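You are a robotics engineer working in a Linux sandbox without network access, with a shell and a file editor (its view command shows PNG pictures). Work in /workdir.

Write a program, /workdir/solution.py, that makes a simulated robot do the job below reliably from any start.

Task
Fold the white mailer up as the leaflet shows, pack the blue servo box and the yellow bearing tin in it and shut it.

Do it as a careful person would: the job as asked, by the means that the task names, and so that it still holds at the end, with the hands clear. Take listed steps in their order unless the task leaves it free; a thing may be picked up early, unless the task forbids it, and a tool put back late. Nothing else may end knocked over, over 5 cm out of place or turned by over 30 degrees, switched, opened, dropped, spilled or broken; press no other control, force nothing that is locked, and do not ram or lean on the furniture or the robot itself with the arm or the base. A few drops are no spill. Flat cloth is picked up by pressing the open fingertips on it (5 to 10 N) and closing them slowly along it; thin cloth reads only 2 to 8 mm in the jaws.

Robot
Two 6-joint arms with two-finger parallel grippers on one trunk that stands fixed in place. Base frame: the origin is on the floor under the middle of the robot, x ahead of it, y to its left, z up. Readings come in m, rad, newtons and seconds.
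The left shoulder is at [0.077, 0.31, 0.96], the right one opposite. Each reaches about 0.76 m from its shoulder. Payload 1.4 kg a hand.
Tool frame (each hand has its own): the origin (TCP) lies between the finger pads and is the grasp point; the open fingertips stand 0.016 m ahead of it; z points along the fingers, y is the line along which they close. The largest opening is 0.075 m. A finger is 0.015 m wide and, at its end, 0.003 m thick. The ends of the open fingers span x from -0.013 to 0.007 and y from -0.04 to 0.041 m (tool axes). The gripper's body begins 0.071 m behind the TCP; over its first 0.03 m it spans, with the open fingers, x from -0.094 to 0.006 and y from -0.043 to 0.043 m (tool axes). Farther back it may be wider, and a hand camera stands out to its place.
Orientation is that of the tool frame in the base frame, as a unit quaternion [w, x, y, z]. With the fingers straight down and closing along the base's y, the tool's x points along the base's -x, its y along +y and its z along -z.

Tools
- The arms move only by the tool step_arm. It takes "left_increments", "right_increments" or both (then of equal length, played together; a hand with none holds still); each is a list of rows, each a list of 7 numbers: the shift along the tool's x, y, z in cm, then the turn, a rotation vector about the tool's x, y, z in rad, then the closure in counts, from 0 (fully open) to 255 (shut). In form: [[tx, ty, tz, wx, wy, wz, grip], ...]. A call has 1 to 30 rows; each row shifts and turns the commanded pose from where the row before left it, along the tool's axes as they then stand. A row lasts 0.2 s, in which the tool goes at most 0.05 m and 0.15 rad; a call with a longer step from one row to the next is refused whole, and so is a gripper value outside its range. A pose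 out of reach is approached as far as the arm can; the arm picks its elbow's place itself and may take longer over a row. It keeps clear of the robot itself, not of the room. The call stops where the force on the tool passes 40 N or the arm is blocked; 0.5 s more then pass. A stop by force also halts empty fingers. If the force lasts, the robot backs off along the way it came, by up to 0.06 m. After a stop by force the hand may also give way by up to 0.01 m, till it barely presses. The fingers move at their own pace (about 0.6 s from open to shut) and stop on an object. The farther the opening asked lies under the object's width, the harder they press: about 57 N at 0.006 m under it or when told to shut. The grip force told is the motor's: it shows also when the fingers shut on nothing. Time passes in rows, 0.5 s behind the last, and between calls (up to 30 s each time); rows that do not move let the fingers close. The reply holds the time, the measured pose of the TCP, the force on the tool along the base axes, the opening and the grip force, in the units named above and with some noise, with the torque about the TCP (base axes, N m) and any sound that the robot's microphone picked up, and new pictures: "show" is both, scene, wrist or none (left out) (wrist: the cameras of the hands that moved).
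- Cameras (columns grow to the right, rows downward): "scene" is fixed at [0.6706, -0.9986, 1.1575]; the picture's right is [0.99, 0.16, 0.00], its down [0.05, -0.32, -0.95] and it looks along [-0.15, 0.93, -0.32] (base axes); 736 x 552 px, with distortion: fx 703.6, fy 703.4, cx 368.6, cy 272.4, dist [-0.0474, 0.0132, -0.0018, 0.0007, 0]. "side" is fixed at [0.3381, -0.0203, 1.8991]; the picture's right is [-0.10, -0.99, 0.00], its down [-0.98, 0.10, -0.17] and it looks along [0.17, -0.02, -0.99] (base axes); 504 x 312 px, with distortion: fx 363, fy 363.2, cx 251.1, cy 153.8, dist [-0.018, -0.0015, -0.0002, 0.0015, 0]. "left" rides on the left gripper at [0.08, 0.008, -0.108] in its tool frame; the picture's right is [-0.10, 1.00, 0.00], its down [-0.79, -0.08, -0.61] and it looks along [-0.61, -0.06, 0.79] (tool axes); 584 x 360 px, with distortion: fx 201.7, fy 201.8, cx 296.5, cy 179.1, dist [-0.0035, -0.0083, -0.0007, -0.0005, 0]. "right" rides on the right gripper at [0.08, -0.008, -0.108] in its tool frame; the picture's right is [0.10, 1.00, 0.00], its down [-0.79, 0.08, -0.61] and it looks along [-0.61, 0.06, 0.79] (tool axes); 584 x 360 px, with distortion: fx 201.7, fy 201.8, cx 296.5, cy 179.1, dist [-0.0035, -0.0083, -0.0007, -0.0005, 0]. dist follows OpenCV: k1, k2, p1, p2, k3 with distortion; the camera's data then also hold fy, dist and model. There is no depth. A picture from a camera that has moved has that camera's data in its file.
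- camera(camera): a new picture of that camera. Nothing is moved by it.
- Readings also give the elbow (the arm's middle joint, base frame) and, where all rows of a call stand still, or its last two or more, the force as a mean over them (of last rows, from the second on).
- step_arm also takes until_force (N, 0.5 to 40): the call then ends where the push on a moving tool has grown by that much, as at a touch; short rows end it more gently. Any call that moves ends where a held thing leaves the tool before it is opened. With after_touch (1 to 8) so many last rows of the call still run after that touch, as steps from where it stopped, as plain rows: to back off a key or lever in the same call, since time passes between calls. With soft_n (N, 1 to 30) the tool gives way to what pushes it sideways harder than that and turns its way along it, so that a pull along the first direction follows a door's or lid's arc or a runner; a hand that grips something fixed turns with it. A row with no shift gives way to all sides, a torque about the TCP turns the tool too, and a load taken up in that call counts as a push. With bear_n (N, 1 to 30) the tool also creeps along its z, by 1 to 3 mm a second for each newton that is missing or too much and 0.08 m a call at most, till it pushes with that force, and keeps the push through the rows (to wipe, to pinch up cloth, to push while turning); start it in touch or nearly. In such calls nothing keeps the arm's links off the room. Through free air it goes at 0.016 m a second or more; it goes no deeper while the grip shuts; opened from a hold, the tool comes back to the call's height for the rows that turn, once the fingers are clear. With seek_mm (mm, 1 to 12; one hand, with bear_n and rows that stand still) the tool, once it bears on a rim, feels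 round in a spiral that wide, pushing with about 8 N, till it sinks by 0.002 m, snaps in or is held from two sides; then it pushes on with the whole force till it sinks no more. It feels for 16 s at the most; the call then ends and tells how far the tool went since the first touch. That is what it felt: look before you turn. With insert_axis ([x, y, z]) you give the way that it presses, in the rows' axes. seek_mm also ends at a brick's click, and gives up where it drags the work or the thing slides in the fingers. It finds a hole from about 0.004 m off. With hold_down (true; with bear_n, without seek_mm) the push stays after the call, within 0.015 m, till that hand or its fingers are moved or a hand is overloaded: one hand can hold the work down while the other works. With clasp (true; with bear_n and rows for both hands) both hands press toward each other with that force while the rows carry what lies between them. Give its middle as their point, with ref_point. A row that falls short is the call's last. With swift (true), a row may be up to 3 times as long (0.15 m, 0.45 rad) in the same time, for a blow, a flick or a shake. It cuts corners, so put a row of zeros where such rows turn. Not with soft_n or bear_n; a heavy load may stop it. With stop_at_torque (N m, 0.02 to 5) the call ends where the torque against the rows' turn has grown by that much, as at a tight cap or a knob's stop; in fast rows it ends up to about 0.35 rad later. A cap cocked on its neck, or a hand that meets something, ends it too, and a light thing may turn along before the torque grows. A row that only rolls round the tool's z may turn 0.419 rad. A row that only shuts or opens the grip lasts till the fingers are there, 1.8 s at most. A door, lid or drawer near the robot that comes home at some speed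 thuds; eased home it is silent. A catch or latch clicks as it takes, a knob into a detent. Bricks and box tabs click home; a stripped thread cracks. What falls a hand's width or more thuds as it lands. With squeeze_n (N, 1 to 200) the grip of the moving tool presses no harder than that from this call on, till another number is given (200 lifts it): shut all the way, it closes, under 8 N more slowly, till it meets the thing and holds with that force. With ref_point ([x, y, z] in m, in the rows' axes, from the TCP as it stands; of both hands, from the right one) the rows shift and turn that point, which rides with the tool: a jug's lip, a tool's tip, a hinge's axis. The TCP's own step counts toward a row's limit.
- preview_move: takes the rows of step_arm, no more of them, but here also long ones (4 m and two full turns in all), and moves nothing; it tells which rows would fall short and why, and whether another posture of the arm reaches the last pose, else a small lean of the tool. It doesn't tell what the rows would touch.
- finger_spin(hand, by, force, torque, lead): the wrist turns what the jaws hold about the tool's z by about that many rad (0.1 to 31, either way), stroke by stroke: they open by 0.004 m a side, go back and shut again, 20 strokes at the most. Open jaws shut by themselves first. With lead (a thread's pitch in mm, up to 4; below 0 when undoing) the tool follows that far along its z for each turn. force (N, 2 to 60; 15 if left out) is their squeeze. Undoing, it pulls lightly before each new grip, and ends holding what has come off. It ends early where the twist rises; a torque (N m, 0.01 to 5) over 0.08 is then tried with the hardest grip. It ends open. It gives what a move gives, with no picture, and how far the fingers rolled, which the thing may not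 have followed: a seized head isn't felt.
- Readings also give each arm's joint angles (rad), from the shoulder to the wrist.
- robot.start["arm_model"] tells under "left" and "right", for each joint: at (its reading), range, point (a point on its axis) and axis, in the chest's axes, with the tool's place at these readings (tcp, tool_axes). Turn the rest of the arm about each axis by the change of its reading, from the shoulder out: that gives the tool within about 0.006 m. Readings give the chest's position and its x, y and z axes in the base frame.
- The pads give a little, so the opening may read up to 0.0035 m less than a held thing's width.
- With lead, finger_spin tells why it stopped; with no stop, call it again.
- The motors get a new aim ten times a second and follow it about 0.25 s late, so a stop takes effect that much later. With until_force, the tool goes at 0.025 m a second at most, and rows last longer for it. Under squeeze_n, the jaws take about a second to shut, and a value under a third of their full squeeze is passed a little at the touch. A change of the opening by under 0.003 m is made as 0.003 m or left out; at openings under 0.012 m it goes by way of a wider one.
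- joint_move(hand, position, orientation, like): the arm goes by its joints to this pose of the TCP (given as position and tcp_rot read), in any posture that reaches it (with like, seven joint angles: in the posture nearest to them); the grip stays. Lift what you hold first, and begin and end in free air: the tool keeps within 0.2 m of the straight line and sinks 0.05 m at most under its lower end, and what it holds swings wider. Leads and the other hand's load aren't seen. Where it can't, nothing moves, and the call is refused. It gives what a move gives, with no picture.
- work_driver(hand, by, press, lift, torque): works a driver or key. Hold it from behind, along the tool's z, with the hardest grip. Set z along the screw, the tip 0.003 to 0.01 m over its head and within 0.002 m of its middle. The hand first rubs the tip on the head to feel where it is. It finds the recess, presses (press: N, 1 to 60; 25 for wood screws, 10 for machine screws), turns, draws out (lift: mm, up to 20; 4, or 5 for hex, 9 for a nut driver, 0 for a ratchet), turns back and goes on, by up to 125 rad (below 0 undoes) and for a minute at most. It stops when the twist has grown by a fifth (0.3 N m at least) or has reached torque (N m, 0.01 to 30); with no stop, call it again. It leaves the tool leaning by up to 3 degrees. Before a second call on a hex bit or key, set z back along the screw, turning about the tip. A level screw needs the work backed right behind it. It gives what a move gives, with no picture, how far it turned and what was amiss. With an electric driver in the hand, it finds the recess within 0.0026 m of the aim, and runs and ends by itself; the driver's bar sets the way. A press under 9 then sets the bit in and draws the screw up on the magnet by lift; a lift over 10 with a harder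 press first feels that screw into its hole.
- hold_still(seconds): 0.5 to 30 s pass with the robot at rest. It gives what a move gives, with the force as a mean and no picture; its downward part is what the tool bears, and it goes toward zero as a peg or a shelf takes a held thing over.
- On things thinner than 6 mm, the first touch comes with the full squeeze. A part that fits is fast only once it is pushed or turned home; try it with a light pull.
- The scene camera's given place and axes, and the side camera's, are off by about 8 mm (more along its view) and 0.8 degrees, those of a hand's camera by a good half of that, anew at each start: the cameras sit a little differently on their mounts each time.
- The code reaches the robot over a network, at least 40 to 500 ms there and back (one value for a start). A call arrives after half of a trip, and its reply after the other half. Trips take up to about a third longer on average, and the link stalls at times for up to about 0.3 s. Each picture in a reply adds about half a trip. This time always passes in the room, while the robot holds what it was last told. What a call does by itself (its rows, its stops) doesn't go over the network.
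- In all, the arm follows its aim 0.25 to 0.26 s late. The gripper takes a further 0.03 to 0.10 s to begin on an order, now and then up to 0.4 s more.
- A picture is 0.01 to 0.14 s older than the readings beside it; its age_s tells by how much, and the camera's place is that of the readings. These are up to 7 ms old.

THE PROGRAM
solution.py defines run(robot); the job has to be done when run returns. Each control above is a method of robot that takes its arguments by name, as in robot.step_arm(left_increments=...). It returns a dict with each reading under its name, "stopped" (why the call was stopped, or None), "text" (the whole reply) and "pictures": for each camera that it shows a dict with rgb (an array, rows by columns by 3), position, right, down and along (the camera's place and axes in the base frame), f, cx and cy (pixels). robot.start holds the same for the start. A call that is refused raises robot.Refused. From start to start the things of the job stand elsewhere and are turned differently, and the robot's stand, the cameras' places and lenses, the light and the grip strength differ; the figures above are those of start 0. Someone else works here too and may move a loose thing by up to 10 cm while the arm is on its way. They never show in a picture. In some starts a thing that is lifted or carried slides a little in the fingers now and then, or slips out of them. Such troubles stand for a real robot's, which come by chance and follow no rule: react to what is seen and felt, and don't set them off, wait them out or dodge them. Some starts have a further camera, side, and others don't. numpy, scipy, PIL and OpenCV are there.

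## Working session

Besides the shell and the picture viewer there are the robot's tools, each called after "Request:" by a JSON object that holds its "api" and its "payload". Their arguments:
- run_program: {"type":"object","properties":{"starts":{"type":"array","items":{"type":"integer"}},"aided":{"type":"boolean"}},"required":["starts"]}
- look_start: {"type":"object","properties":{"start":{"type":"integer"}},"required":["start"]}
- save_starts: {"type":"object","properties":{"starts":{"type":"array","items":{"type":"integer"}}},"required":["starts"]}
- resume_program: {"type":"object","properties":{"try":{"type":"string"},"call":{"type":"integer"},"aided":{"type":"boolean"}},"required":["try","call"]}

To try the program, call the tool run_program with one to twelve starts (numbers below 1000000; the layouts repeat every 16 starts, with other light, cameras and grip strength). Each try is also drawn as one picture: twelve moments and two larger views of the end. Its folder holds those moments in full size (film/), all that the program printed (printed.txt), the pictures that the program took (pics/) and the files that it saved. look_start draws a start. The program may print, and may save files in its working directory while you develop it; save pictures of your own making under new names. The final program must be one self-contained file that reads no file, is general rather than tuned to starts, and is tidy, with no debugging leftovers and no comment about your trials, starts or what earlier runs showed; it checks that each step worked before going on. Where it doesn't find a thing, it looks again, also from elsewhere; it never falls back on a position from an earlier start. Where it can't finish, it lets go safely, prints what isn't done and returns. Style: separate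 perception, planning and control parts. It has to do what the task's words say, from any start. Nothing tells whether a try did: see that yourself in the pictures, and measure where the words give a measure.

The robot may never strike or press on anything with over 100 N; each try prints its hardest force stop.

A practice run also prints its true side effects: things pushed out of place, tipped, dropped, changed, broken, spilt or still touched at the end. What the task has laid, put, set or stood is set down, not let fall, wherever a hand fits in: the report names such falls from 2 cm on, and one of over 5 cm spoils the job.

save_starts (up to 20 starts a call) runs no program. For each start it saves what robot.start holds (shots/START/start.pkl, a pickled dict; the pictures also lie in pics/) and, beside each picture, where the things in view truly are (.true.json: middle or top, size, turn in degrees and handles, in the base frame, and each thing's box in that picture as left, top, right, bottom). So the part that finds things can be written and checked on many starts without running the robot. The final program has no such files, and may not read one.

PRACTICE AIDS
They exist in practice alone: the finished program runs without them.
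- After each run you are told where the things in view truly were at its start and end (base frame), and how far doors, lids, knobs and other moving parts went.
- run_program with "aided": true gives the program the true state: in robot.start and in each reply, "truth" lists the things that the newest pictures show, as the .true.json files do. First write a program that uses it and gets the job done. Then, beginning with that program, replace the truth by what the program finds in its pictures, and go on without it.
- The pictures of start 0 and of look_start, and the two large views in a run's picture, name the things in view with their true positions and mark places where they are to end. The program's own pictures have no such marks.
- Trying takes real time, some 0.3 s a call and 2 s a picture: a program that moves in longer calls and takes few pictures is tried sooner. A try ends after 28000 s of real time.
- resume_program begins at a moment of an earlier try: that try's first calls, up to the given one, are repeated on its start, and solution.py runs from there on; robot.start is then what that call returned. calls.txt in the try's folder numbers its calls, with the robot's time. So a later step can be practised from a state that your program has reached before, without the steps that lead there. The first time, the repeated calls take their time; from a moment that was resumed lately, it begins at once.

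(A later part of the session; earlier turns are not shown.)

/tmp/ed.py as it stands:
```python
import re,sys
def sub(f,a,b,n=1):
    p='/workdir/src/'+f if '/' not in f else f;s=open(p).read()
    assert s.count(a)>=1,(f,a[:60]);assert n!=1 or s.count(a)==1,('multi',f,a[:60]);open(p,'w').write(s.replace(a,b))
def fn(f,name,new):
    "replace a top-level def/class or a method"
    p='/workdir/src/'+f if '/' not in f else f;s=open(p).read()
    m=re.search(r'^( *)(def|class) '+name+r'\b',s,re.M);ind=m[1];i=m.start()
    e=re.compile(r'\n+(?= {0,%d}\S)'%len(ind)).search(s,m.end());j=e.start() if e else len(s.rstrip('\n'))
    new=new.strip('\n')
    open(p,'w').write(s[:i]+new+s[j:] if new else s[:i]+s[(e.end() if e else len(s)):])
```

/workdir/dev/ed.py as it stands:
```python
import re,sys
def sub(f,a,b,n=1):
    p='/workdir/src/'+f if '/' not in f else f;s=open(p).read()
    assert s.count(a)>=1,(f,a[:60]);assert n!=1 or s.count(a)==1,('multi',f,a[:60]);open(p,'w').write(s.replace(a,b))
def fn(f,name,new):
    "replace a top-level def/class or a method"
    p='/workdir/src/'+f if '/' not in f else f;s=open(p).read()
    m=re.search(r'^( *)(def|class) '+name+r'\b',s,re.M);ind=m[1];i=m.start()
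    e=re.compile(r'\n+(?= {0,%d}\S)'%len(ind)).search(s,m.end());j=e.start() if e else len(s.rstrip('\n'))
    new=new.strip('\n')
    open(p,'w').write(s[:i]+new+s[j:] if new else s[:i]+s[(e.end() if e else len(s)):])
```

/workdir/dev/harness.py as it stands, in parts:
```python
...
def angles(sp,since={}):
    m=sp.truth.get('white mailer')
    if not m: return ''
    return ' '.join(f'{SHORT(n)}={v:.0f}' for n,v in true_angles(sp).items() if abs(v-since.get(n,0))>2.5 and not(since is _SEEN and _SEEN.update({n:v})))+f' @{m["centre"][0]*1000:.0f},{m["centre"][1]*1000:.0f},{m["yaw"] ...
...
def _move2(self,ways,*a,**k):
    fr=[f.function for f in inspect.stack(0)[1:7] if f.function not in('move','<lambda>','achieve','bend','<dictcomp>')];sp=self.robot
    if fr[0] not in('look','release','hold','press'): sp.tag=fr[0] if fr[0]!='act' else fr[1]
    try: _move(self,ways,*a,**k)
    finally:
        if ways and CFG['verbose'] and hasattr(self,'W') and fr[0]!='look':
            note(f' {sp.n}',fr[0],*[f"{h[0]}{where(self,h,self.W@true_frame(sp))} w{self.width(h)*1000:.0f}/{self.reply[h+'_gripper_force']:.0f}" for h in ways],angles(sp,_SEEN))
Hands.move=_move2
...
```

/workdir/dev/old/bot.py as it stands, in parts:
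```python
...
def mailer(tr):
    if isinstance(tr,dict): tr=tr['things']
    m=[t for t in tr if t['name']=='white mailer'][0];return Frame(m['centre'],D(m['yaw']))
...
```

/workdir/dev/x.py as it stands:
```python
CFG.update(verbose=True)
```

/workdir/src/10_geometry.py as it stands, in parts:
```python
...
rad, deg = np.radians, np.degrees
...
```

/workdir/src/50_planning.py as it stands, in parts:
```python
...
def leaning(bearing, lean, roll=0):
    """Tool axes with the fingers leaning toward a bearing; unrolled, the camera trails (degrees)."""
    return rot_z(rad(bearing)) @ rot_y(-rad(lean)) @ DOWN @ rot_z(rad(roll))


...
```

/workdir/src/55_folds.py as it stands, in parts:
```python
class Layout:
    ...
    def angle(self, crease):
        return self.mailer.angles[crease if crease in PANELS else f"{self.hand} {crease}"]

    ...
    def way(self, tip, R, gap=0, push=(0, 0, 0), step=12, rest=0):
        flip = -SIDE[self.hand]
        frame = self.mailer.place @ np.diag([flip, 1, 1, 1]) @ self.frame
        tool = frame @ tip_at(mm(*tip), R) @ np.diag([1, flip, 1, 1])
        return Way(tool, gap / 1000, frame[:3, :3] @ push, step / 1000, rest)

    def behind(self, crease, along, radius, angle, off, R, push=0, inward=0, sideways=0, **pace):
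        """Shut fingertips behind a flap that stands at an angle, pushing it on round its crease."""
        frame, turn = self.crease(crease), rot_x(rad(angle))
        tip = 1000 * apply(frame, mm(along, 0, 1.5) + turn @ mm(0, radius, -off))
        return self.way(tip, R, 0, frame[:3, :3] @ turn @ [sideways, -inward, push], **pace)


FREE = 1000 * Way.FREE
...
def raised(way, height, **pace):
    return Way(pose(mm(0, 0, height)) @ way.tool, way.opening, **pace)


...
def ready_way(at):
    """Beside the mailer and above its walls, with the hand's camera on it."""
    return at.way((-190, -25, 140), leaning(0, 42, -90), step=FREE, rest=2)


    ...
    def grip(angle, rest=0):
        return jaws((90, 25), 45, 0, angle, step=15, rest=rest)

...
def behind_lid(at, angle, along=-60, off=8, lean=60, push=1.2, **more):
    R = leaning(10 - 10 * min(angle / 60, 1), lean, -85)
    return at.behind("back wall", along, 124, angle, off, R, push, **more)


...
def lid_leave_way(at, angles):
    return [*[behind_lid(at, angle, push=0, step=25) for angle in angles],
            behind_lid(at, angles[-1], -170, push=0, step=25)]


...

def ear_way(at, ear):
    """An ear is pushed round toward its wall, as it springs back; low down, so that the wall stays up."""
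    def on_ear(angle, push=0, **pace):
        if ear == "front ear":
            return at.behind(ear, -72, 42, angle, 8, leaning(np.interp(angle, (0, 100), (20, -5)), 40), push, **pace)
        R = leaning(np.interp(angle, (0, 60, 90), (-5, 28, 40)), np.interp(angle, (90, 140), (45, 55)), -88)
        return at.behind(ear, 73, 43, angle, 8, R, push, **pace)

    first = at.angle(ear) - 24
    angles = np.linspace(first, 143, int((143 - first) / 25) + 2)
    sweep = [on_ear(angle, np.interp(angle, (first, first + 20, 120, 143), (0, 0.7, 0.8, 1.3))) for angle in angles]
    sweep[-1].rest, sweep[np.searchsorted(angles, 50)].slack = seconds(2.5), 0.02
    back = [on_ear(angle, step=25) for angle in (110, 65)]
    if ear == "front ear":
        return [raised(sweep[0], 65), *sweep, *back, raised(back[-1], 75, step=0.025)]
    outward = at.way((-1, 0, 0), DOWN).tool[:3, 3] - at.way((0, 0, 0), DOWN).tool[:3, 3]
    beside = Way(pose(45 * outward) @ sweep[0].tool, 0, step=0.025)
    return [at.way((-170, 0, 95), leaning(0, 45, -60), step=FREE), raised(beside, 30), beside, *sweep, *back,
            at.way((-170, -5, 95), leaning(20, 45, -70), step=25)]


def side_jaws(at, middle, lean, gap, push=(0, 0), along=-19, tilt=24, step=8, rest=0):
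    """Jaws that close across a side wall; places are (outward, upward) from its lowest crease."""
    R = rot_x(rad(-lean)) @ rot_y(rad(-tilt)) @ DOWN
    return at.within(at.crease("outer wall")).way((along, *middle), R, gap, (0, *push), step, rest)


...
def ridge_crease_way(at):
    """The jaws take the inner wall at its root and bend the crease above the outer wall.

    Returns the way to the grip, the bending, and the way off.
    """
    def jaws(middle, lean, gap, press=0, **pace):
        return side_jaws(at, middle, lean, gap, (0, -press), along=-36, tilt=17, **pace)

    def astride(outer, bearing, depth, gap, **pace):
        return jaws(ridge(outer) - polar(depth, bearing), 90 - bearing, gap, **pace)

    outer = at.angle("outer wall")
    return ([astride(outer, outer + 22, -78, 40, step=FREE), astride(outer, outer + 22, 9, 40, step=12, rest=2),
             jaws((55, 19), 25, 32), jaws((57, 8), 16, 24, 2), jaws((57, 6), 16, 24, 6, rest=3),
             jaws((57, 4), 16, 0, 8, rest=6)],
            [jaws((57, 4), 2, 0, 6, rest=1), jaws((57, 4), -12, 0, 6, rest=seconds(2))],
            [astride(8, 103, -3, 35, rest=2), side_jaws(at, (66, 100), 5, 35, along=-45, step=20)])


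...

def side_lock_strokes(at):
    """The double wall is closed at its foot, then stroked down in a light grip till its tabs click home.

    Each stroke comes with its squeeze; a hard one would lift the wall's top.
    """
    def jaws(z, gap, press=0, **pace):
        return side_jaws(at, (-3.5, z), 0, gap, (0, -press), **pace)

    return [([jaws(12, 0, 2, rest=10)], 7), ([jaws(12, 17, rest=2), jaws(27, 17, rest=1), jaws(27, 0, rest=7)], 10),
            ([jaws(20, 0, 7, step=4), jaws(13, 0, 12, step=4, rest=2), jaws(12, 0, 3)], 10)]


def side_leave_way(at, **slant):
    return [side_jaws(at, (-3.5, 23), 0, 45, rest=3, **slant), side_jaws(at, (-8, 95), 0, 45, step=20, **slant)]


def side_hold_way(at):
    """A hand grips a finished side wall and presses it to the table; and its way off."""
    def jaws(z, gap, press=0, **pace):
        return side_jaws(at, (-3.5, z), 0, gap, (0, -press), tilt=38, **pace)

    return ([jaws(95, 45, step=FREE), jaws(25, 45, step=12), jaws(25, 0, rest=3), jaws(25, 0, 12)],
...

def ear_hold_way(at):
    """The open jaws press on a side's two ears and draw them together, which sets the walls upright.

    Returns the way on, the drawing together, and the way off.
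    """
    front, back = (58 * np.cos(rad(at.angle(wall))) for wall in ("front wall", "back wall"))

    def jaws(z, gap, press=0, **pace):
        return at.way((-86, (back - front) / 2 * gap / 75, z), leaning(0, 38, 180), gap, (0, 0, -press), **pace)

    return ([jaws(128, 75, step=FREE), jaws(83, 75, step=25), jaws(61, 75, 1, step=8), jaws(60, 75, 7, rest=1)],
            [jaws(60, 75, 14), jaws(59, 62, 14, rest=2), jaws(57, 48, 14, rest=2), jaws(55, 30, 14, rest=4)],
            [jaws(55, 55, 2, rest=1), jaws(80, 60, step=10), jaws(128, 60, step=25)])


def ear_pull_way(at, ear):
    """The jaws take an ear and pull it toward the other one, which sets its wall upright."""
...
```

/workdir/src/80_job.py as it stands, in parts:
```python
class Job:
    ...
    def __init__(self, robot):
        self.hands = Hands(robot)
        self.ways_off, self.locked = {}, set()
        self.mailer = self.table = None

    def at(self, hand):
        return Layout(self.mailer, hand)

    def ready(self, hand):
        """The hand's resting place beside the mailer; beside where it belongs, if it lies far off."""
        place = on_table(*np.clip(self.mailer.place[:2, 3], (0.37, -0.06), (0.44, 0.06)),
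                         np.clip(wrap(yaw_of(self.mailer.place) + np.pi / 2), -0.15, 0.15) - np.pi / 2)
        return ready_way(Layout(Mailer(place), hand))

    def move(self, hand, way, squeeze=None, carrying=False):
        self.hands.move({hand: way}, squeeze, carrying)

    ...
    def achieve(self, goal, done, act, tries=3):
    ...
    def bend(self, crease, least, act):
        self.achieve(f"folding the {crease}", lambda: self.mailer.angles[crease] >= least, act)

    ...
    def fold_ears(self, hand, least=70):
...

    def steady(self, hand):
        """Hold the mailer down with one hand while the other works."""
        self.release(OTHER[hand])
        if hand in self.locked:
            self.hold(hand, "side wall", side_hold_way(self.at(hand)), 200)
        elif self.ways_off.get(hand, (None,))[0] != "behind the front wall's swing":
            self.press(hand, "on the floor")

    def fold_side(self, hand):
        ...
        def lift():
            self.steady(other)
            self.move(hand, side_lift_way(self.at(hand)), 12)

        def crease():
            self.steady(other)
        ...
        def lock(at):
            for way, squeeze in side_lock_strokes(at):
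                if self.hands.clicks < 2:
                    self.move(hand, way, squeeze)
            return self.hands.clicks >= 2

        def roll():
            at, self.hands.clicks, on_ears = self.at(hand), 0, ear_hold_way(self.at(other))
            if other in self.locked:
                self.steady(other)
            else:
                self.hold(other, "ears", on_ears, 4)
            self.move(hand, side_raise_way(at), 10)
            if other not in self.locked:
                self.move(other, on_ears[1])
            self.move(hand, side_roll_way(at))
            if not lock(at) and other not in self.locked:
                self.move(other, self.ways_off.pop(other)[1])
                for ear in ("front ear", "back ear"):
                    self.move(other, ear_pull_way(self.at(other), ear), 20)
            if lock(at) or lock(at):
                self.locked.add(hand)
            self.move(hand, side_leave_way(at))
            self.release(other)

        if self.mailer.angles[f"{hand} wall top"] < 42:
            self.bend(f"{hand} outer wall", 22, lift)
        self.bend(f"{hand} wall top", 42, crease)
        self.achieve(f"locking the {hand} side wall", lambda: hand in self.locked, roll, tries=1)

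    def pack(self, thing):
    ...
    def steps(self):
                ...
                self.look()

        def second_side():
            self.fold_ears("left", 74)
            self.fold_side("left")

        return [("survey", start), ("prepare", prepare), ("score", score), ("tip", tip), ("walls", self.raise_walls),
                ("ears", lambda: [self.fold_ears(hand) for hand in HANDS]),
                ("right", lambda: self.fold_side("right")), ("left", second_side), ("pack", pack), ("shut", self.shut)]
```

Request:
{"api": "resume_program", "payload": {"try": "088_start1", "call": 199, "aided": true}}

```text
start 1: the program ran to its end; ended at 650 s after 39 calls; force stops 0; side effects: none; picture: runs/089_start1/film.png
truly, at the start (base frame, m): white mailer middle [0.379, -0.068, 0.741], turned -93.0 degrees; blue servo box middle [0.455, 0.297, 0.75], turned -53.0 degrees; white mailer inside top [0.383, -0.068, 0.743], turned -93.0 degrees; yellow bearing tin middle [0.441, -0.378, 0.748], turned 55.0 degrees; white mailer left front ear middle [0.301, 0.056, 0.741], turned to -0.0 degrees (shut 90.0, open 0.0); white mailer left outer wall middle [0.386, 0.06, 0.741], turned to -0.0 degrees (shut 90.0, open 0.0); white mailer left wall top middle [0.387, 0.093, 0.741], turned to 0.0 degrees (shut 90.0, open 0.0); white mailer left inner wall middle [0.389, 0.125, 0.741], turned to 0.0 degrees (shut 90.0, open 0.0); white mailer front wall middle [0.293, -0.063, 0.741], turned to 0.0 degrees (shut 90.0, open 0.0); white mailer left back ear middle [0.47, 0.047, 0.741], turned to 0.0 degrees (shut 90.0, open 0.0); white mailer back wall middle [0.465, -0.073, 0.741], turned to -0.0 degrees (shut 90.0, open 0.0); white mailer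 right front ear middle [0.287, -0.183, 0.741], turned to -0.0 degrees (shut 90.0, open 0.0); white mailer right inner wall middle [0.368, -0.261, 0.741], turned to 0.0 degrees (shut 90.0, open 0.0); white mailer right outer wall middle [0.371, -0.196, 0.741], turned to -0.0 degrees (shut 90.0, open 0.0); white mailer left lid wing middle [0.556, 0.031, 0.741], turned to 0.0 degrees (shut 90.0, open 0.0); white mailer right wall top middle [0.37, -0.229, 0.741], turned to 0.0 degrees (shut 90.0, open 0.0)
truly, at the end (base frame, m): white mailer middle [0.39, 0.014, 0.741], turned -91.0 degrees; blue servo box middle [0.445, 0.424, 0.75], turned 19.0 degrees; white mailer inside top [0.394, 0.014, 0.743], turned -91.0 degrees; yellow bearing tin middle [0.44, -0.411, 0.748], turned 119.0 degrees; white mailer left lid wing middle [0.457, 0.121, 0.856], turned to 16.3 degrees (shut 90.0, open 0.0); white mailer left inner wall middle [0.392, 0.204, 0.754], turned to 23.9 degrees (shut 90.0, open 0.0); white mailer right lid wing middle [0.461, -0.096, 0.855], turned to -1.2 degrees (shut 90.0, open 0.0); white mailer right wall top middle [0.389, -0.082, 0.801], turned to 77.7 degrees (shut 90.0, open 0.0); white mailer left front ear middle [0.356, 0.114, 0.772], turned to 78.7 degrees (shut 90.0, open 0.0); white mailer left wall top middle [0.392, 0.174, 0.742], turned to 0.3 degrees (shut 90.0, open 0.0); white mailer right outer wall middle [0.389, -0.085, 0.771], turned to 89.6 degrees (shut 90.0, open 0.0); white mailer right front ear middle [0.355, -0.081, 0.772], turned to 89.5 degrees (shut 90.0, open 0.0); white mailer left back ear middle [0.427, 0.114, 0.772], turned to 75.3 degrees (shut 90.0, open 0.0); white mailer right inner wall middle [0.389, -0.078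, 0.773], turned to 101.5 degrees (shut 90.0, open 0.0); white mailer left outer wall middle [0.391, 0.142, 0.742], turned to 0.2 degrees (shut 90.0, open 0.0); white mailer right back ear middle [0.424, -0.082, 0.773], turned to 89.5 degrees (shut 90.0, open 0.0)
truly, parts that move: white mailer left front ear turns from 90 (shut) to 0 (open) degrees: -0 at the start, -12.7 to 85.4 on the way, 78.7 at the end; white mailer left outer wall turns from 90 (shut) to 0 (open) degrees: -0 at the start, -0 to 4.2 on the way, 0.2 at the end; white mailer left wall top turns from 90 (shut) to 0 (open) degrees: 0 at the start, 0 to 0.4 on the way, 0.3 at the end; white mailer left inner wall turns from 90 (shut) to 0 (open) degrees: 0 at the start, 0 to 24.1 on the way, 23.9 at the end; white mailer front wall turns from 90 (shut) to 0 (open) degrees: 0 at the start, 0 to 94.4 on the way, 84.4 at the end; white mailer left back ear turns from 90 (shut) to 0 (open) degrees: 0 at the start, -9.4 to 78.2 on the way, 75.3 at the end; white mailer back wall turns from 90 (shut) to 0 (open) degrees: -0 at the start, -0 to 84.2 on the way, 82.6 at the end; white mailer right front ear turns from 90 (shut) to 0 (open) degrees: -0 at the start, -12.7 to 89.6 on the way, 89.5 at the end
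```

```bash
cd /workdir; dev/lg 1 150 LOOK
```

```text
#### 089_start1
resumed /workdir/runs/088_start1/ck_ears.pkl 0.0009
 201 lift r[225 -19 85] w11/0 RFE=82 RBE=83 ROW=32 @392,11,-90
 207 crease r[158 -36 6] w3/30 RBE=76 ROW=-0 RWT=62 RIW=15 @392,11,-90
 209 crease r[166 -45 101] w35/0 ROW=11 RWT=49 RIW=26 @392,11,-90
 215 hold l[-85 1 64] w75/0 FW=78 BW=72 LLW=24 @392,11,-90
 216 roll r[92 -18 62] w59/1 LFE=81 RBE=83 ROW=72 RWT=62 RIW=30 @392,11,-90
 217 roll l[-85 2 57] w29/0 LFE=78 LLW=12 RFE=86 RBE=89 @392,12,-91
 #218 stopped in row 30 (right hand): the held thing left the tool; the commanded pose is now the measured one
 219 roll r[88 -14 14] w28/1 FW=85 LFE=75 LBE=73 LLW=16 RFE=89 ROW=89 RWT=91 RIW=70 @392,13,-92
 220 lock r[89 -15 13] w24/5 RWT=88 RIW=77 @392,13,-92
 221 lock r[90 -13 27] w21/7 LOW=4 RWT=83 RIW=84 @392,13,-92 tilt 4
 222 lock r[90 -15 13] w21/8 LBE=70 LOW=1 @392,13,-92
 223 roll l[-89 -3 120] w60/0 BW=82 LFE=62 LBE=60 LLW=20 RWT=75 RIW=96 @392,10,-92
 225 roll l[-99 -26 93] w40/0 LFE=79 RWT=70 RIW=110 @391,12,-91
 226 roll l[-105 16 92] w40/0 L=-3 LBE=76 LLW=16 @393,11,-92
 227 lock r[95 -15 11] w9/8 @393,11,-92
 228 lock r[96 -15 28] w9/14 @391,12,-91
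 229 lock r[94 -17 15] w9/12 RWT=74 RIW=106 @391,12,-91
 230 lock r[95 -17 15] w9/11 @391,12,-91
 231 lock r[96 -18 28] w9/14 @392,12,-90 tilt 2
 232 lock r[96 -20 15] w9/12 RWT=78 RIW=102 @390,14,-90
 233 roll r[91 -17 95] w45/0 @391,13,-90 tilt 2
 in achieve
 raise Unfinished(goal)
<run_path>.Unfinished: locking the right side wall

END FW=84 BW=83 LFE=79 LBE=75 LLW=16 LIW=24 RFE=90 RBE=90 ROW=90 RWT=78 RIW=102 @390,14,-91 calls 238 real 127 from 18:30:26
```

```bash
cd /workdir/dev; python3 - <<'E'
from ed import *
F='55_folds.py'
fn(F,'ear_pull_way','')
fn(F,'side_lock_strokes','''
def side_lock_strokes(at):
    """The double wall is squeezed till its tabs stand over their slots, then stroked down in a light grip.

    Each stroke comes with its squeeze.
    """
    def jaws(z, gap, press=0, **pace):
        return side_jaws(at, (-3.5, z), 0, gap, (0, -press), **pace)

    stroke = [jaws(13, 17, rest=3), jaws(27, 17, rest=1), jaws(27, 0, rest=6),
              jaws(21, 0, 9, step=4), jaws(15, 0, 16, step=4, rest=2), jaws(13, 0, 3)]
    return [([jaws(12, 0, 2, rest=8)], 35), *[(stroke, 11)] * 5]


def side_press_way(at):
    """A shut hand presses a standing side wall's top down, so that its tabs click home."""
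    def tip(z, press=0, **pace):
        return at.way((-86, -8, z), leaning(0, 38, 180), 0, (0, 0, -press), **pace)

    return [tip(128, step=FREE), tip(80, step=25), tip(60, 1, step=8), tip(59, 18, rest=4), tip(60, 1), tip(128, step=25)]
''')
J='80_job.py'
sub(J,'''            if not lock(at) and other not in self.locked:
                self.move(other, self.ways_off.pop(other)[1])
                for ear in ("front ear", "back ear"):
                    self.move(other, ear_pull_way(self.at(other), ear), 20)
            if lock(at) or lock(at):
                self.locked.add(hand)
''','''            for way, squeeze in side_lock_strokes(at):
                if self.hands.clicks < 2:
                    self.move(hand, way, squeeze)
''')
fn(J,'lock','')
sub(J,'''        self.achieve(f"locking the {hand} side wall", lambda: hand in self.locked, roll, tries=1)
''','''        self.achieve(f"locking the {hand} side wall", lambda: self.stands(hand), roll, tries=1)
        for _ in range(2):
            if self.hands.clicks < 2:
                self.move(hand, side_press_way(self.at(hand)))
''')
sub(J,'''    def steady(self, hand):''','''    def stands(self, hand):
        """Whether a side wall is rolled over and stays so."""
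        return self.at(hand).angle("outer wall") > 80 and self.at(hand).angle("wall top") + self.at(hand).angle("inner wall") > 160

    def steady(self, hand):''')
sub(J,'if hand in self.locked:','if self.stands(hand):')
sub(J,'if other in self.locked:','if self.stands(other):')
sub(J,'if other not in self.locked:','if not self.stands(other):')
sub(J,'self.ways_off, self.locked = {}, set()','self.ways_off = {}')
sub(J,'side_hold_way(self.at(hand)), 200','side_hold_way(self.at(hand)), 20')
sub(J,'''            self.fold_ears("left", 74)
            self.fold_side("left")''','''            self.fold_ears("right", 72)
            self.fold_side("right")''')
sub(J,'("right", lambda: self.fold_side("right")), ("left", second_side)','("left", lambda: self.fold_side("left")), ("right", second_side)')
E
cd ..; dev/mk dev/x.py
```

```text
(no output)
```

Request:
{"api": "resume_program", "payload": {"try": "088_start1", "call": 199, "aided": true}}

```text
start 1: the program ran to its end; ended at 692 s after 53 calls; force stops 2, the hardest at 40 N; side effects: none; picture: runs/090_start1/film.png
truly, at the start (base frame, m): white mailer middle [0.379, -0.068, 0.741], turned -93.0 degrees; blue servo box middle [0.455, 0.297, 0.75], turned -53.0 degrees; white mailer inside top [0.383, -0.068, 0.743], turned -93.0 degrees; yellow bearing tin middle [0.441, -0.378, 0.748], turned 55.0 degrees; white mailer left front ear middle [0.301, 0.056, 0.741], turned to -0.0 degrees (shut 90.0, open 0.0); white mailer left outer wall middle [0.386, 0.06, 0.741], turned to -0.0 degrees (shut 90.0, open 0.0); white mailer left wall top middle [0.387, 0.093, 0.741], turned to 0.0 degrees (shut 90.0, open 0.0); white mailer left inner wall middle [0.389, 0.125, 0.741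], turned to 0.0 degrees (shut 90.0, open 0.0); white mailer front wall middle [0.293, -0.063, 0.741], turned to 0.0 degrees (shut 90.0, open 0.0); white mailer left back ear middle [0.47, 0.047, 0.741], turned to 0.0 degrees (shut 90.0, open 0.0); white mailer back wall middle [0.465, -0.073, 0.741], turned to -0.0 degrees (shut 90.0, open 0.0); white mailer right front ear middle [0.287, -0.183, 0.741], turned to -0.0 degrees (shut 90.0, open 0.0); white mailer right inner wall middle [0.368, -0.261, 0.741], turned to 0.0 degrees (shut 90.0, open 0.0); white mailer right outer wall middle [0.371, -0.196, 0.741], turned to -0.0 degrees (shut 90.0, open 0.0); white mailer left lid wing middle [0.556, 0.031, 0.741], turned to 0.0 degrees (shut 90.0, open 0.0); white mailer right wall top middle [0.37, -0.229, 0.741], turned to 0.0 degrees (shut 90.0, open 0.0)
truly, at the end (base frame, m): white mailer middle [0.389, 0.002, 0.741], turned -89.0 degrees; blue servo box middle [0.445, 0.424, 0.75], turned 19.0 degrees; white mailer inside top [0.393, 0.002, 0.743], turned -89.0 degrees; yellow bearing tin middle [0.44, -0.411, 0.748], turned 119.0 degrees; white mailer left wall top middle [0.387, 0.137, 0.791], turned to 47.3 degrees (shut 90.0, open 0.0); white mailer left inner wall middle [0.387, 0.109, 0.802], turned to 64.8 degrees (shut 90.0, open 0.0); white mailer left lid wing middle [0.46, 0.109, 0.856], turned to 26.6 degrees (shut 90.0, open 0.0); white mailer right inner wall middle [0.393, -0.189, 0.755], turned to 23.6 degrees (shut 90.0, open 0.0); white mailer right lid wing middle [0.473, -0.105, 0.853], turned to 0.2 degrees (shut 90.0, open 0.0); white mailer left outer wall middle [0.387, 0.119, 0.764], turned to 50.4 degrees (shut 90.0, open 0.0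); white mailer right wall top middle [0.393, -0.159, 0.742], turned to 0.6 degrees (shut 90.0, open 0.0); white mailer right front ear middle [0.356, -0.098, 0.773], turned to 79.9 degrees (shut 90.0, open 0.0); white mailer left front ear middle [0.352, 0.1, 0.773], turned to 80.5 degrees (shut 90.0, open 0.0); white mailer left back ear middle [0.426, 0.103, 0.774], turned to 76.4 degrees (shut 90.0, open 0.0); white mailer right back ear middle [0.431, -0.099, 0.774], turned to 74.0 degrees (shut 90.0, open 0.0); white mailer right outer wall middle [0.392, -0.126, 0.742], turned to 0.8 degrees (shut 90.0, open 0.0)
truly, parts that move: white mailer left front ear turns from 90 (shut) to 0 (open) degrees: -0 at the start, -0 to 89.6 on the way, 80.5 at the end; white mailer left outer wall turns from 90 (shut) to 0 (open) degrees: -0 at the start, -0.1 to 90.1 on the way, 50.4 at the end; white mailer left wall top turns from 90 (shut) to 0 (open) degrees: 0 at the start, 0 to 70.2 on the way, 47.3 at the end; white mailer left inner wall turns from 90 (shut) to 0 (open) degrees: 0 at the start, 0 to 110.8 on the way, 64.8 at the end; white mailer front wall turns from 90 (shut) to 0 (open) degrees: 0 at the start, 0 to 91.5 on the way, 82.6 at the end; white mailer left back ear turns from 90 (shut) to 0 (open) degrees: 0 at the start, 0 to 89.7 on the way, 76.4 at the end; white mailer back wall turns from 90 (shut) to 0 (open) degrees: -0 at the start, -0 to 77.2 on the way, 77.2 at the end; white mailer right front ear turns from 90 (shut) to 0 (open) degrees: -0 at the start, -0 to 85.8 on the way, 79.9 at the end
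While folding the left wall top: stopped in row 28 (left hand): the force on the tool passed its limit at 40 N (the readings are from after the stop); the commanded pose is now the measured one.
While folding the left wall top: stopped in row 12 (left hand): the force on the tool passed its limit at 40 N (the readings are from after the stop); the commanded pose is now the measured one.
```

```bash
cd /workdir; dev/lg 1 150 LOOK
```

```text
#### 090_start1
resumed /workdir/runs/088_start1/ck_ears.pkl 0.0009
 200 release l[-190 -25 138] w0/0 @392,11,-90
 201 hold r[36 6 10] w0/33 @392,11,-90
 203 lift l[-224 -20 82] w11/0 LBE=82 LOW=32 @392,11,-90
 #208 stopped in row 28 (left hand): the force on the tool passed its limit at 40 N 
 208 crease l[-156 -35 7] w19/2 LBE=76 LOW=5 LWT=13 LIW=52 @392,10,-90
 209 back_off l[-184 -54 100] w39/0 LOW=20 LWT=1 LIW=26 @392,0,-89
 210 back_off r[28 -29 96] w0/33 @392,0,-89
 216 hold r[40 -1 8] w0/33 @392,0,-89
 #217 stopped in row 12 (left hand): the force on the tool passed its limit at 40 N 
 217 crease l[-155 -40 19] w40/0 @393,1,-89
 218 back_off l[-203 -61 95] w60/0 @393,1,-89
 219 back_off r[41 -32 94] w0/33 @394,2,-89
 225 hold r[41 -1 8] w0/32 @394,2,-89
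 227 crease l[-159 -35 6] w3/30 LOW=-0 LWT=59 LIW=19 @394,2,-89
 229 crease l[-164 -46 100] w35/0 LOW=11 LWT=49 LIW=27 @394,2,-89
 235 hold r[88 -6 63] w75/0 RFE=82 @394,2,-89
 236 roll l[-90 -19 61] w58/1 LFE=85 LBE=85 LOW=75 LWT=58 LIW=30 @394,2,-89
 237 roll r[87 -15 60] w28/1 LFE=89 RFE=79 @394,2,-88
 239 roll l[-88 -17 14] w26/1 FW=92 LBE=90 LOW=90 LWT=70 LIW=92 @395,2,-89
 240 roll l[-96 -18 11] w8/38 LIW=111 @395,1,-89
 241 roll l[-96 -18 8] w9/10 RFE=82 @394,2,-88
 242 roll l[-97 -21 10] w9/10 @394,2,-88
 243 roll l[-97 -18 24] w9/34 RFE=85 @394,2,-88
 244 roll l[-97 -22 10] w9/12 @394,2,-88
 245 roll l[-97 -19 8] w9/10 @393,2,-88
 246 roll l[-89 -16 94] w45/0 LIW=90 @393,2,-88
 247 release r[193 -25 137] w1/0 FW=83 LFE=80 LBE=76 LOW=50 LWT=47 LIW=65 @389,2,-89
, in achieve
 raise Unfinished(goal)
<run_path>.Unfinished: locking the left side wall

END FW=83 BW=77 LFE=80 LBE=76 LLW=27 LOW=50 LWT=47 LIW=65 RFE=80 RBE=74 RIW=24 @389,2,-89 calls 252 real 156 from 18:34:11
```

```bash
cd /workdir/dev; python3 - <<'E'
from ed import *
F='55_folds.py'
sub(F,'''            jaws((55, 19), 25, 32), jaws((57, 8), 16, 24, 2), jaws((57, 6), 16, 24, 6, rest=3),
             jaws((57, 4), 16, 0, 8, rest=6)],''','''            jaws((55, 20), 25, 30), jaws((58, 12), 14, 20, 1, rest=1), jaws((58, 6), 10, 19, 2, step=4),
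             jaws((58, 6), 10, 19, 6, rest=1), jaws((58, 4), 10, 0, 8, rest=6)],''')
sub(F,'def ear_way(at, ear):','''def upright_way(at):
    """The front and the back wall, which give a little when their ears are folded, are pushed upright."""
    front = [at.behind("front wall", 55, 50, angle, 7, leaning(15, 40, 7), push, rest=rest)
             for angle, push, rest in ((55, 0, 0), (80, 0.7, 0), (94, 1.2, 3), (62, 0, 0))]
    beside = behind_lid(at, 62, -175, push=0, step=FREE)
    return [raised(front[0], 65), *front, raised(front[-1], 65, step=0.025), ready_way(at), beside,
            behind_lid(at, 62, push=0, step=25), behind_lid(at, 80, push=0.3), behind_lid(at, 93, push=0.6, rest=3),
            *lid_leave_way(at, (68,))]


def ear_way(at, ear):''')
sub(F,'jaws(59, 62, 14, rest=2), jaws(57, 48, 14, rest=2), jaws(55, 30, 14, rest=4)]','jaws(59, 62, 14, rest=2), jaws(57, 44, 14, rest=5)]')
sub(F,'[jaws(55, 55, 2, rest=1),','[jaws(57, 55, 2, rest=1),')
fn(F,'ear_hold_way',open('/workdir/src/'+F).read().split('def ear_hold_way')[1].split('\n\n\ndef ')[0].replace('''    front, back = (58 * np.cos(rad(at.angle(wall))) for wall in ("front wall", "back wall"))

''','').replace('(back - front) / 2 * gap / 75','0').join(['def ear_hold_way','']))
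J='80_job.py'
sub(J,'''            self.steady(other)
            grip, bending''','''            self.bend(f"{hand} outer wall", 26, lift)
            self.steady(other)
            grip, bending''')
sub(J,'''        if self.mailer.angles[f"{hand} wall top"] < 42:
            self.bend(f"{hand} outer wall", 22, lift)
''','')
sub(J,'''            if self.stands(other):
                self.steady(other)
            else:
''','''            self.steady(other)
            if not self.stands(other):
                self.move(hand, upright_way(at) + [self.ready(hand)])
''')
sub('/workdir/dev/harness.py',"'_gripper_force']:.0f}\"","'_gripper_force']:.0f} F{np.linalg.norm(self.reply[h+'_contact_force']):.0f}\"")
E
cd ..; dev/mk dev/x.py
```

```text
(no output)
```

Request:
{"api": "resume_program", "payload": {"try": "088_start1", "call": 199, "aided": true}}

```text
start 1: the program ran to its end; ended at 613 s after 33 calls; force stops 0; side effects: parcel is still touched; picture: runs/091_start1/film.png
truly, at the start (base frame, m): white mailer middle [0.379, -0.068, 0.741], turned -93.0 degrees; blue servo box middle [0.455, 0.297, 0.75], turned -53.0 degrees; white mailer inside top [0.383, -0.068, 0.743], turned -93.0 degrees; yellow bearing tin middle [0.441, -0.378, 0.748], turned 55.0 degrees; white mailer left front ear middle [0.301, 0.056, 0.741], turned to -0.0 degrees (shut 90.0, open 0.0); white mailer left outer wall middle [0.386, 0.06, 0.741], turned to -0.0 degrees (shut 90.0, open 0.0); white mailer left wall top middle [0.387, 0.093, 0.741], turned to 0.0 degrees (shut 90.0, open 0.0); white mailer left inner wall middle [0.389, 0.125, 0.741], turned to 0.0 degrees (shut 90.0, open 0.0); white mailer front wall middle [0.293, -0.063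, 0.741], turned to 0.0 degrees (shut 90.0, open 0.0); white mailer left back ear middle [0.47, 0.047, 0.741], turned to 0.0 degrees (shut 90.0, open 0.0); white mailer back wall middle [0.465, -0.073, 0.741], turned to -0.0 degrees (shut 90.0, open 0.0); white mailer right front ear middle [0.287, -0.183, 0.741], turned to -0.0 degrees (shut 90.0, open 0.0); white mailer right inner wall middle [0.368, -0.261, 0.741], turned to 0.0 degrees (shut 90.0, open 0.0); white mailer right outer wall middle [0.371, -0.196, 0.741], turned to -0.0 degrees (shut 90.0, open 0.0); white mailer left lid wing middle [0.556, 0.031, 0.741], turned to 0.0 degrees (shut 90.0, open 0.0); white mailer right wall top middle [0.37, -0.229, 0.741], turned to 0.0 degrees (shut 90.0, open 0.0)
truly, at the end (base frame, m): white mailer middle [0.393, 0.012, 0.741], turned -90.0 degrees; blue servo box middle [0.445, 0.424, 0.75], turned 19.0 degrees; white mailer inside top [0.397, 0.012, 0.743], turned -90.0 degrees; yellow bearing tin middle [0.44, -0.411, 0.748], turned 119.0 degrees; white mailer right back ear middle [0.433, -0.089, 0.775], turned to 76.4 degrees (shut 90.0, open 0.0); white mailer right front ear middle [0.353, -0.089, 0.775], turned to 76.6 degrees (shut 90.0, open 0.0); white mailer back wall middle [0.456, 0.012, 0.77], turned to 76.1 degrees (shut 90.0, open 0.0); white mailer right outer wall middle [0.394, -0.116, 0.742], turned to 0.0 degrees (shut 90.0, open 0.0); white mailer front wall middle [0.329, 0.011, 0.77], turned to 74.9 degrees (shut 90.0, open 0.0); white mailer left inner wall middle [0.391, 0.186, 0.782], turned to 22.0 degrees (shut 90.0, open 0.0); white mailer right wall top middle [0.394, -0.149, 0.742], turned to 0.7 degrees (shut 90.0, open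 0.0); white mailer lid middle [0.476, 0.012, 0.852], turned to 1.0 degrees (shut 90.0, open 0.0); white mailer right lid wing middle [0.477, -0.096, 0.853], turned to 0.2 degrees (shut 90.0, open 0.0); white mailer left lid wing middle [0.466, 0.119, 0.855], turned to 26.7 degrees (shut 90.0, open 0.0); white mailer right inner wall middle [0.394, -0.179, 0.754], turned to 23.7 degrees (shut 90.0, open 0.0); white mailer left wall top middle [0.392, 0.171, 0.754], turned to 32.3 degrees (shut 90.0, open 0.0)
truly, parts that move: white mailer left front ear turns from 90 (shut) to 0 (open) degrees: -0 at the start, -0 to 81.9 on the way, 79 at the end; white mailer left outer wall turns from 90 (shut) to 0 (open) degrees: -0 at the start, -0.2 to 67.6 on the way, 9.4 at the end; white mailer left wall top turns from 90 (shut) to 0 (open) degrees: 0 at the start, 0 to 59.2 on the way, 32.3 at the end; white mailer left inner wall turns from 90 (shut) to 0 (open) degrees: 0 at the start, 0 to 42.8 on the way, 22 at the end; white mailer front wall turns from 90 (shut) to 0 (open) degrees: 0 at the start, 0 to 74.9 on the way, 74.9 at the end; white mailer left back ear turns from 90 (shut) to 0 (open) degrees: 0 at the start, 0 to 82.4 on the way, 75.7 at the end; white mailer back wall turns from 90 (shut) to 0 (open) degrees: -0 at the start, -0 to 76.6 on the way, 76.1 at the end; white mailer right front ear turns from 90 (shut) to 0 (open) degrees: -0 at the start, -0 to 76.7 on the way, 76.6 at the end
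```

```bash
cd /workdir; dev/lg 1 150 LOOK
```

```text
#### 091_start1
resumed /workdir/runs/088_start1/ck_ears.pkl 0.0009
 200 release l[-190 -25 139] w0/0 F2 @392,11,-90
 201 hold r[37 5 10] w0/33 F22 @393,12,-90
 203 lift l[-224 -19 83] w11/0 F2 LBE=82 LOW=32 @393,12,-90
 209 crease l[-161 -34 7] w4/29 F17 LBE=76 LOW=-0 LWT=44 LIW=40 @393,12,-90
 210 crease l[-163 -46 100] w35/0 F2 LOW=13 LWT=41 LIW=28 @393,12,-90
 216 lift l[-226 -19 82] w11/0 F2 LOW=9 LWT=32 LIW=22 @393,12,-90
 222 lift l[-224 -19 82] w11/0 F1 @393,12,-90
 228 lift l[-225 -19 80] w11/0 F4 @393,12,-90
 in achieve
 raise Unfinished(goal)
<run_path>.Unfinished: folding the left outer wall

END FW=75 BW=76 LFE=79 LBE=76 LLW=27 LOW=9 LWT=32 LIW=22 RFE=77 RBE=76 RIW=24 @393,12,-90 calls 232 real 77 from 18:39:34
```

```bash
cd /workdir; ls; wc -l src/*.py dev/*.py; cat dev/x.py; cat dev/mk; cat dev/lg
```

```text
__pycache__
dev
pics
runs
shots
solution.py
src
start0
   110 src/10_geometry.py
   135 src/20_arm.py
   121 src/30_mailer.py
   198 src/40_perception.py
   168 src/50_planning.py
   473 src/55_folds.py
   166 src/60_control.py
    95 src/70_survey.py
   286 src/80_job.py
     3 dev/core.py
    72 dev/design.py
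    75 dev/dry.py
    11 dev/ed.py
   114 dev/harness.py
    14 dev/mont.py
     6 dev/shots.py
    14 dev/slides.py
    22 dev/t.py
     1 dev/x.py
   364 dev/xlib.py
  2448 total
CFG.update(verbose=True)
#!/bin/bash
# dev/mk [experiment.py] : build a development solution.py
cd /workdir; cat src/[0-9]*.py dev/harness.py $1 > solution.py; python3 -m py_compile solution.py
#!/bin/bash
# dev/lg [count] [width] [grep -v pattern]
for d in $(ls -d /workdir/runs/* | sort -V | tail -${1:-1}); do echo "#### $(basename $d)"; sed 's/  */ /g;s/\[ /[/g' $d/log.txt | grep -v -E "${3:-zzzz}" | cut -c1-${2:-200}; done
```

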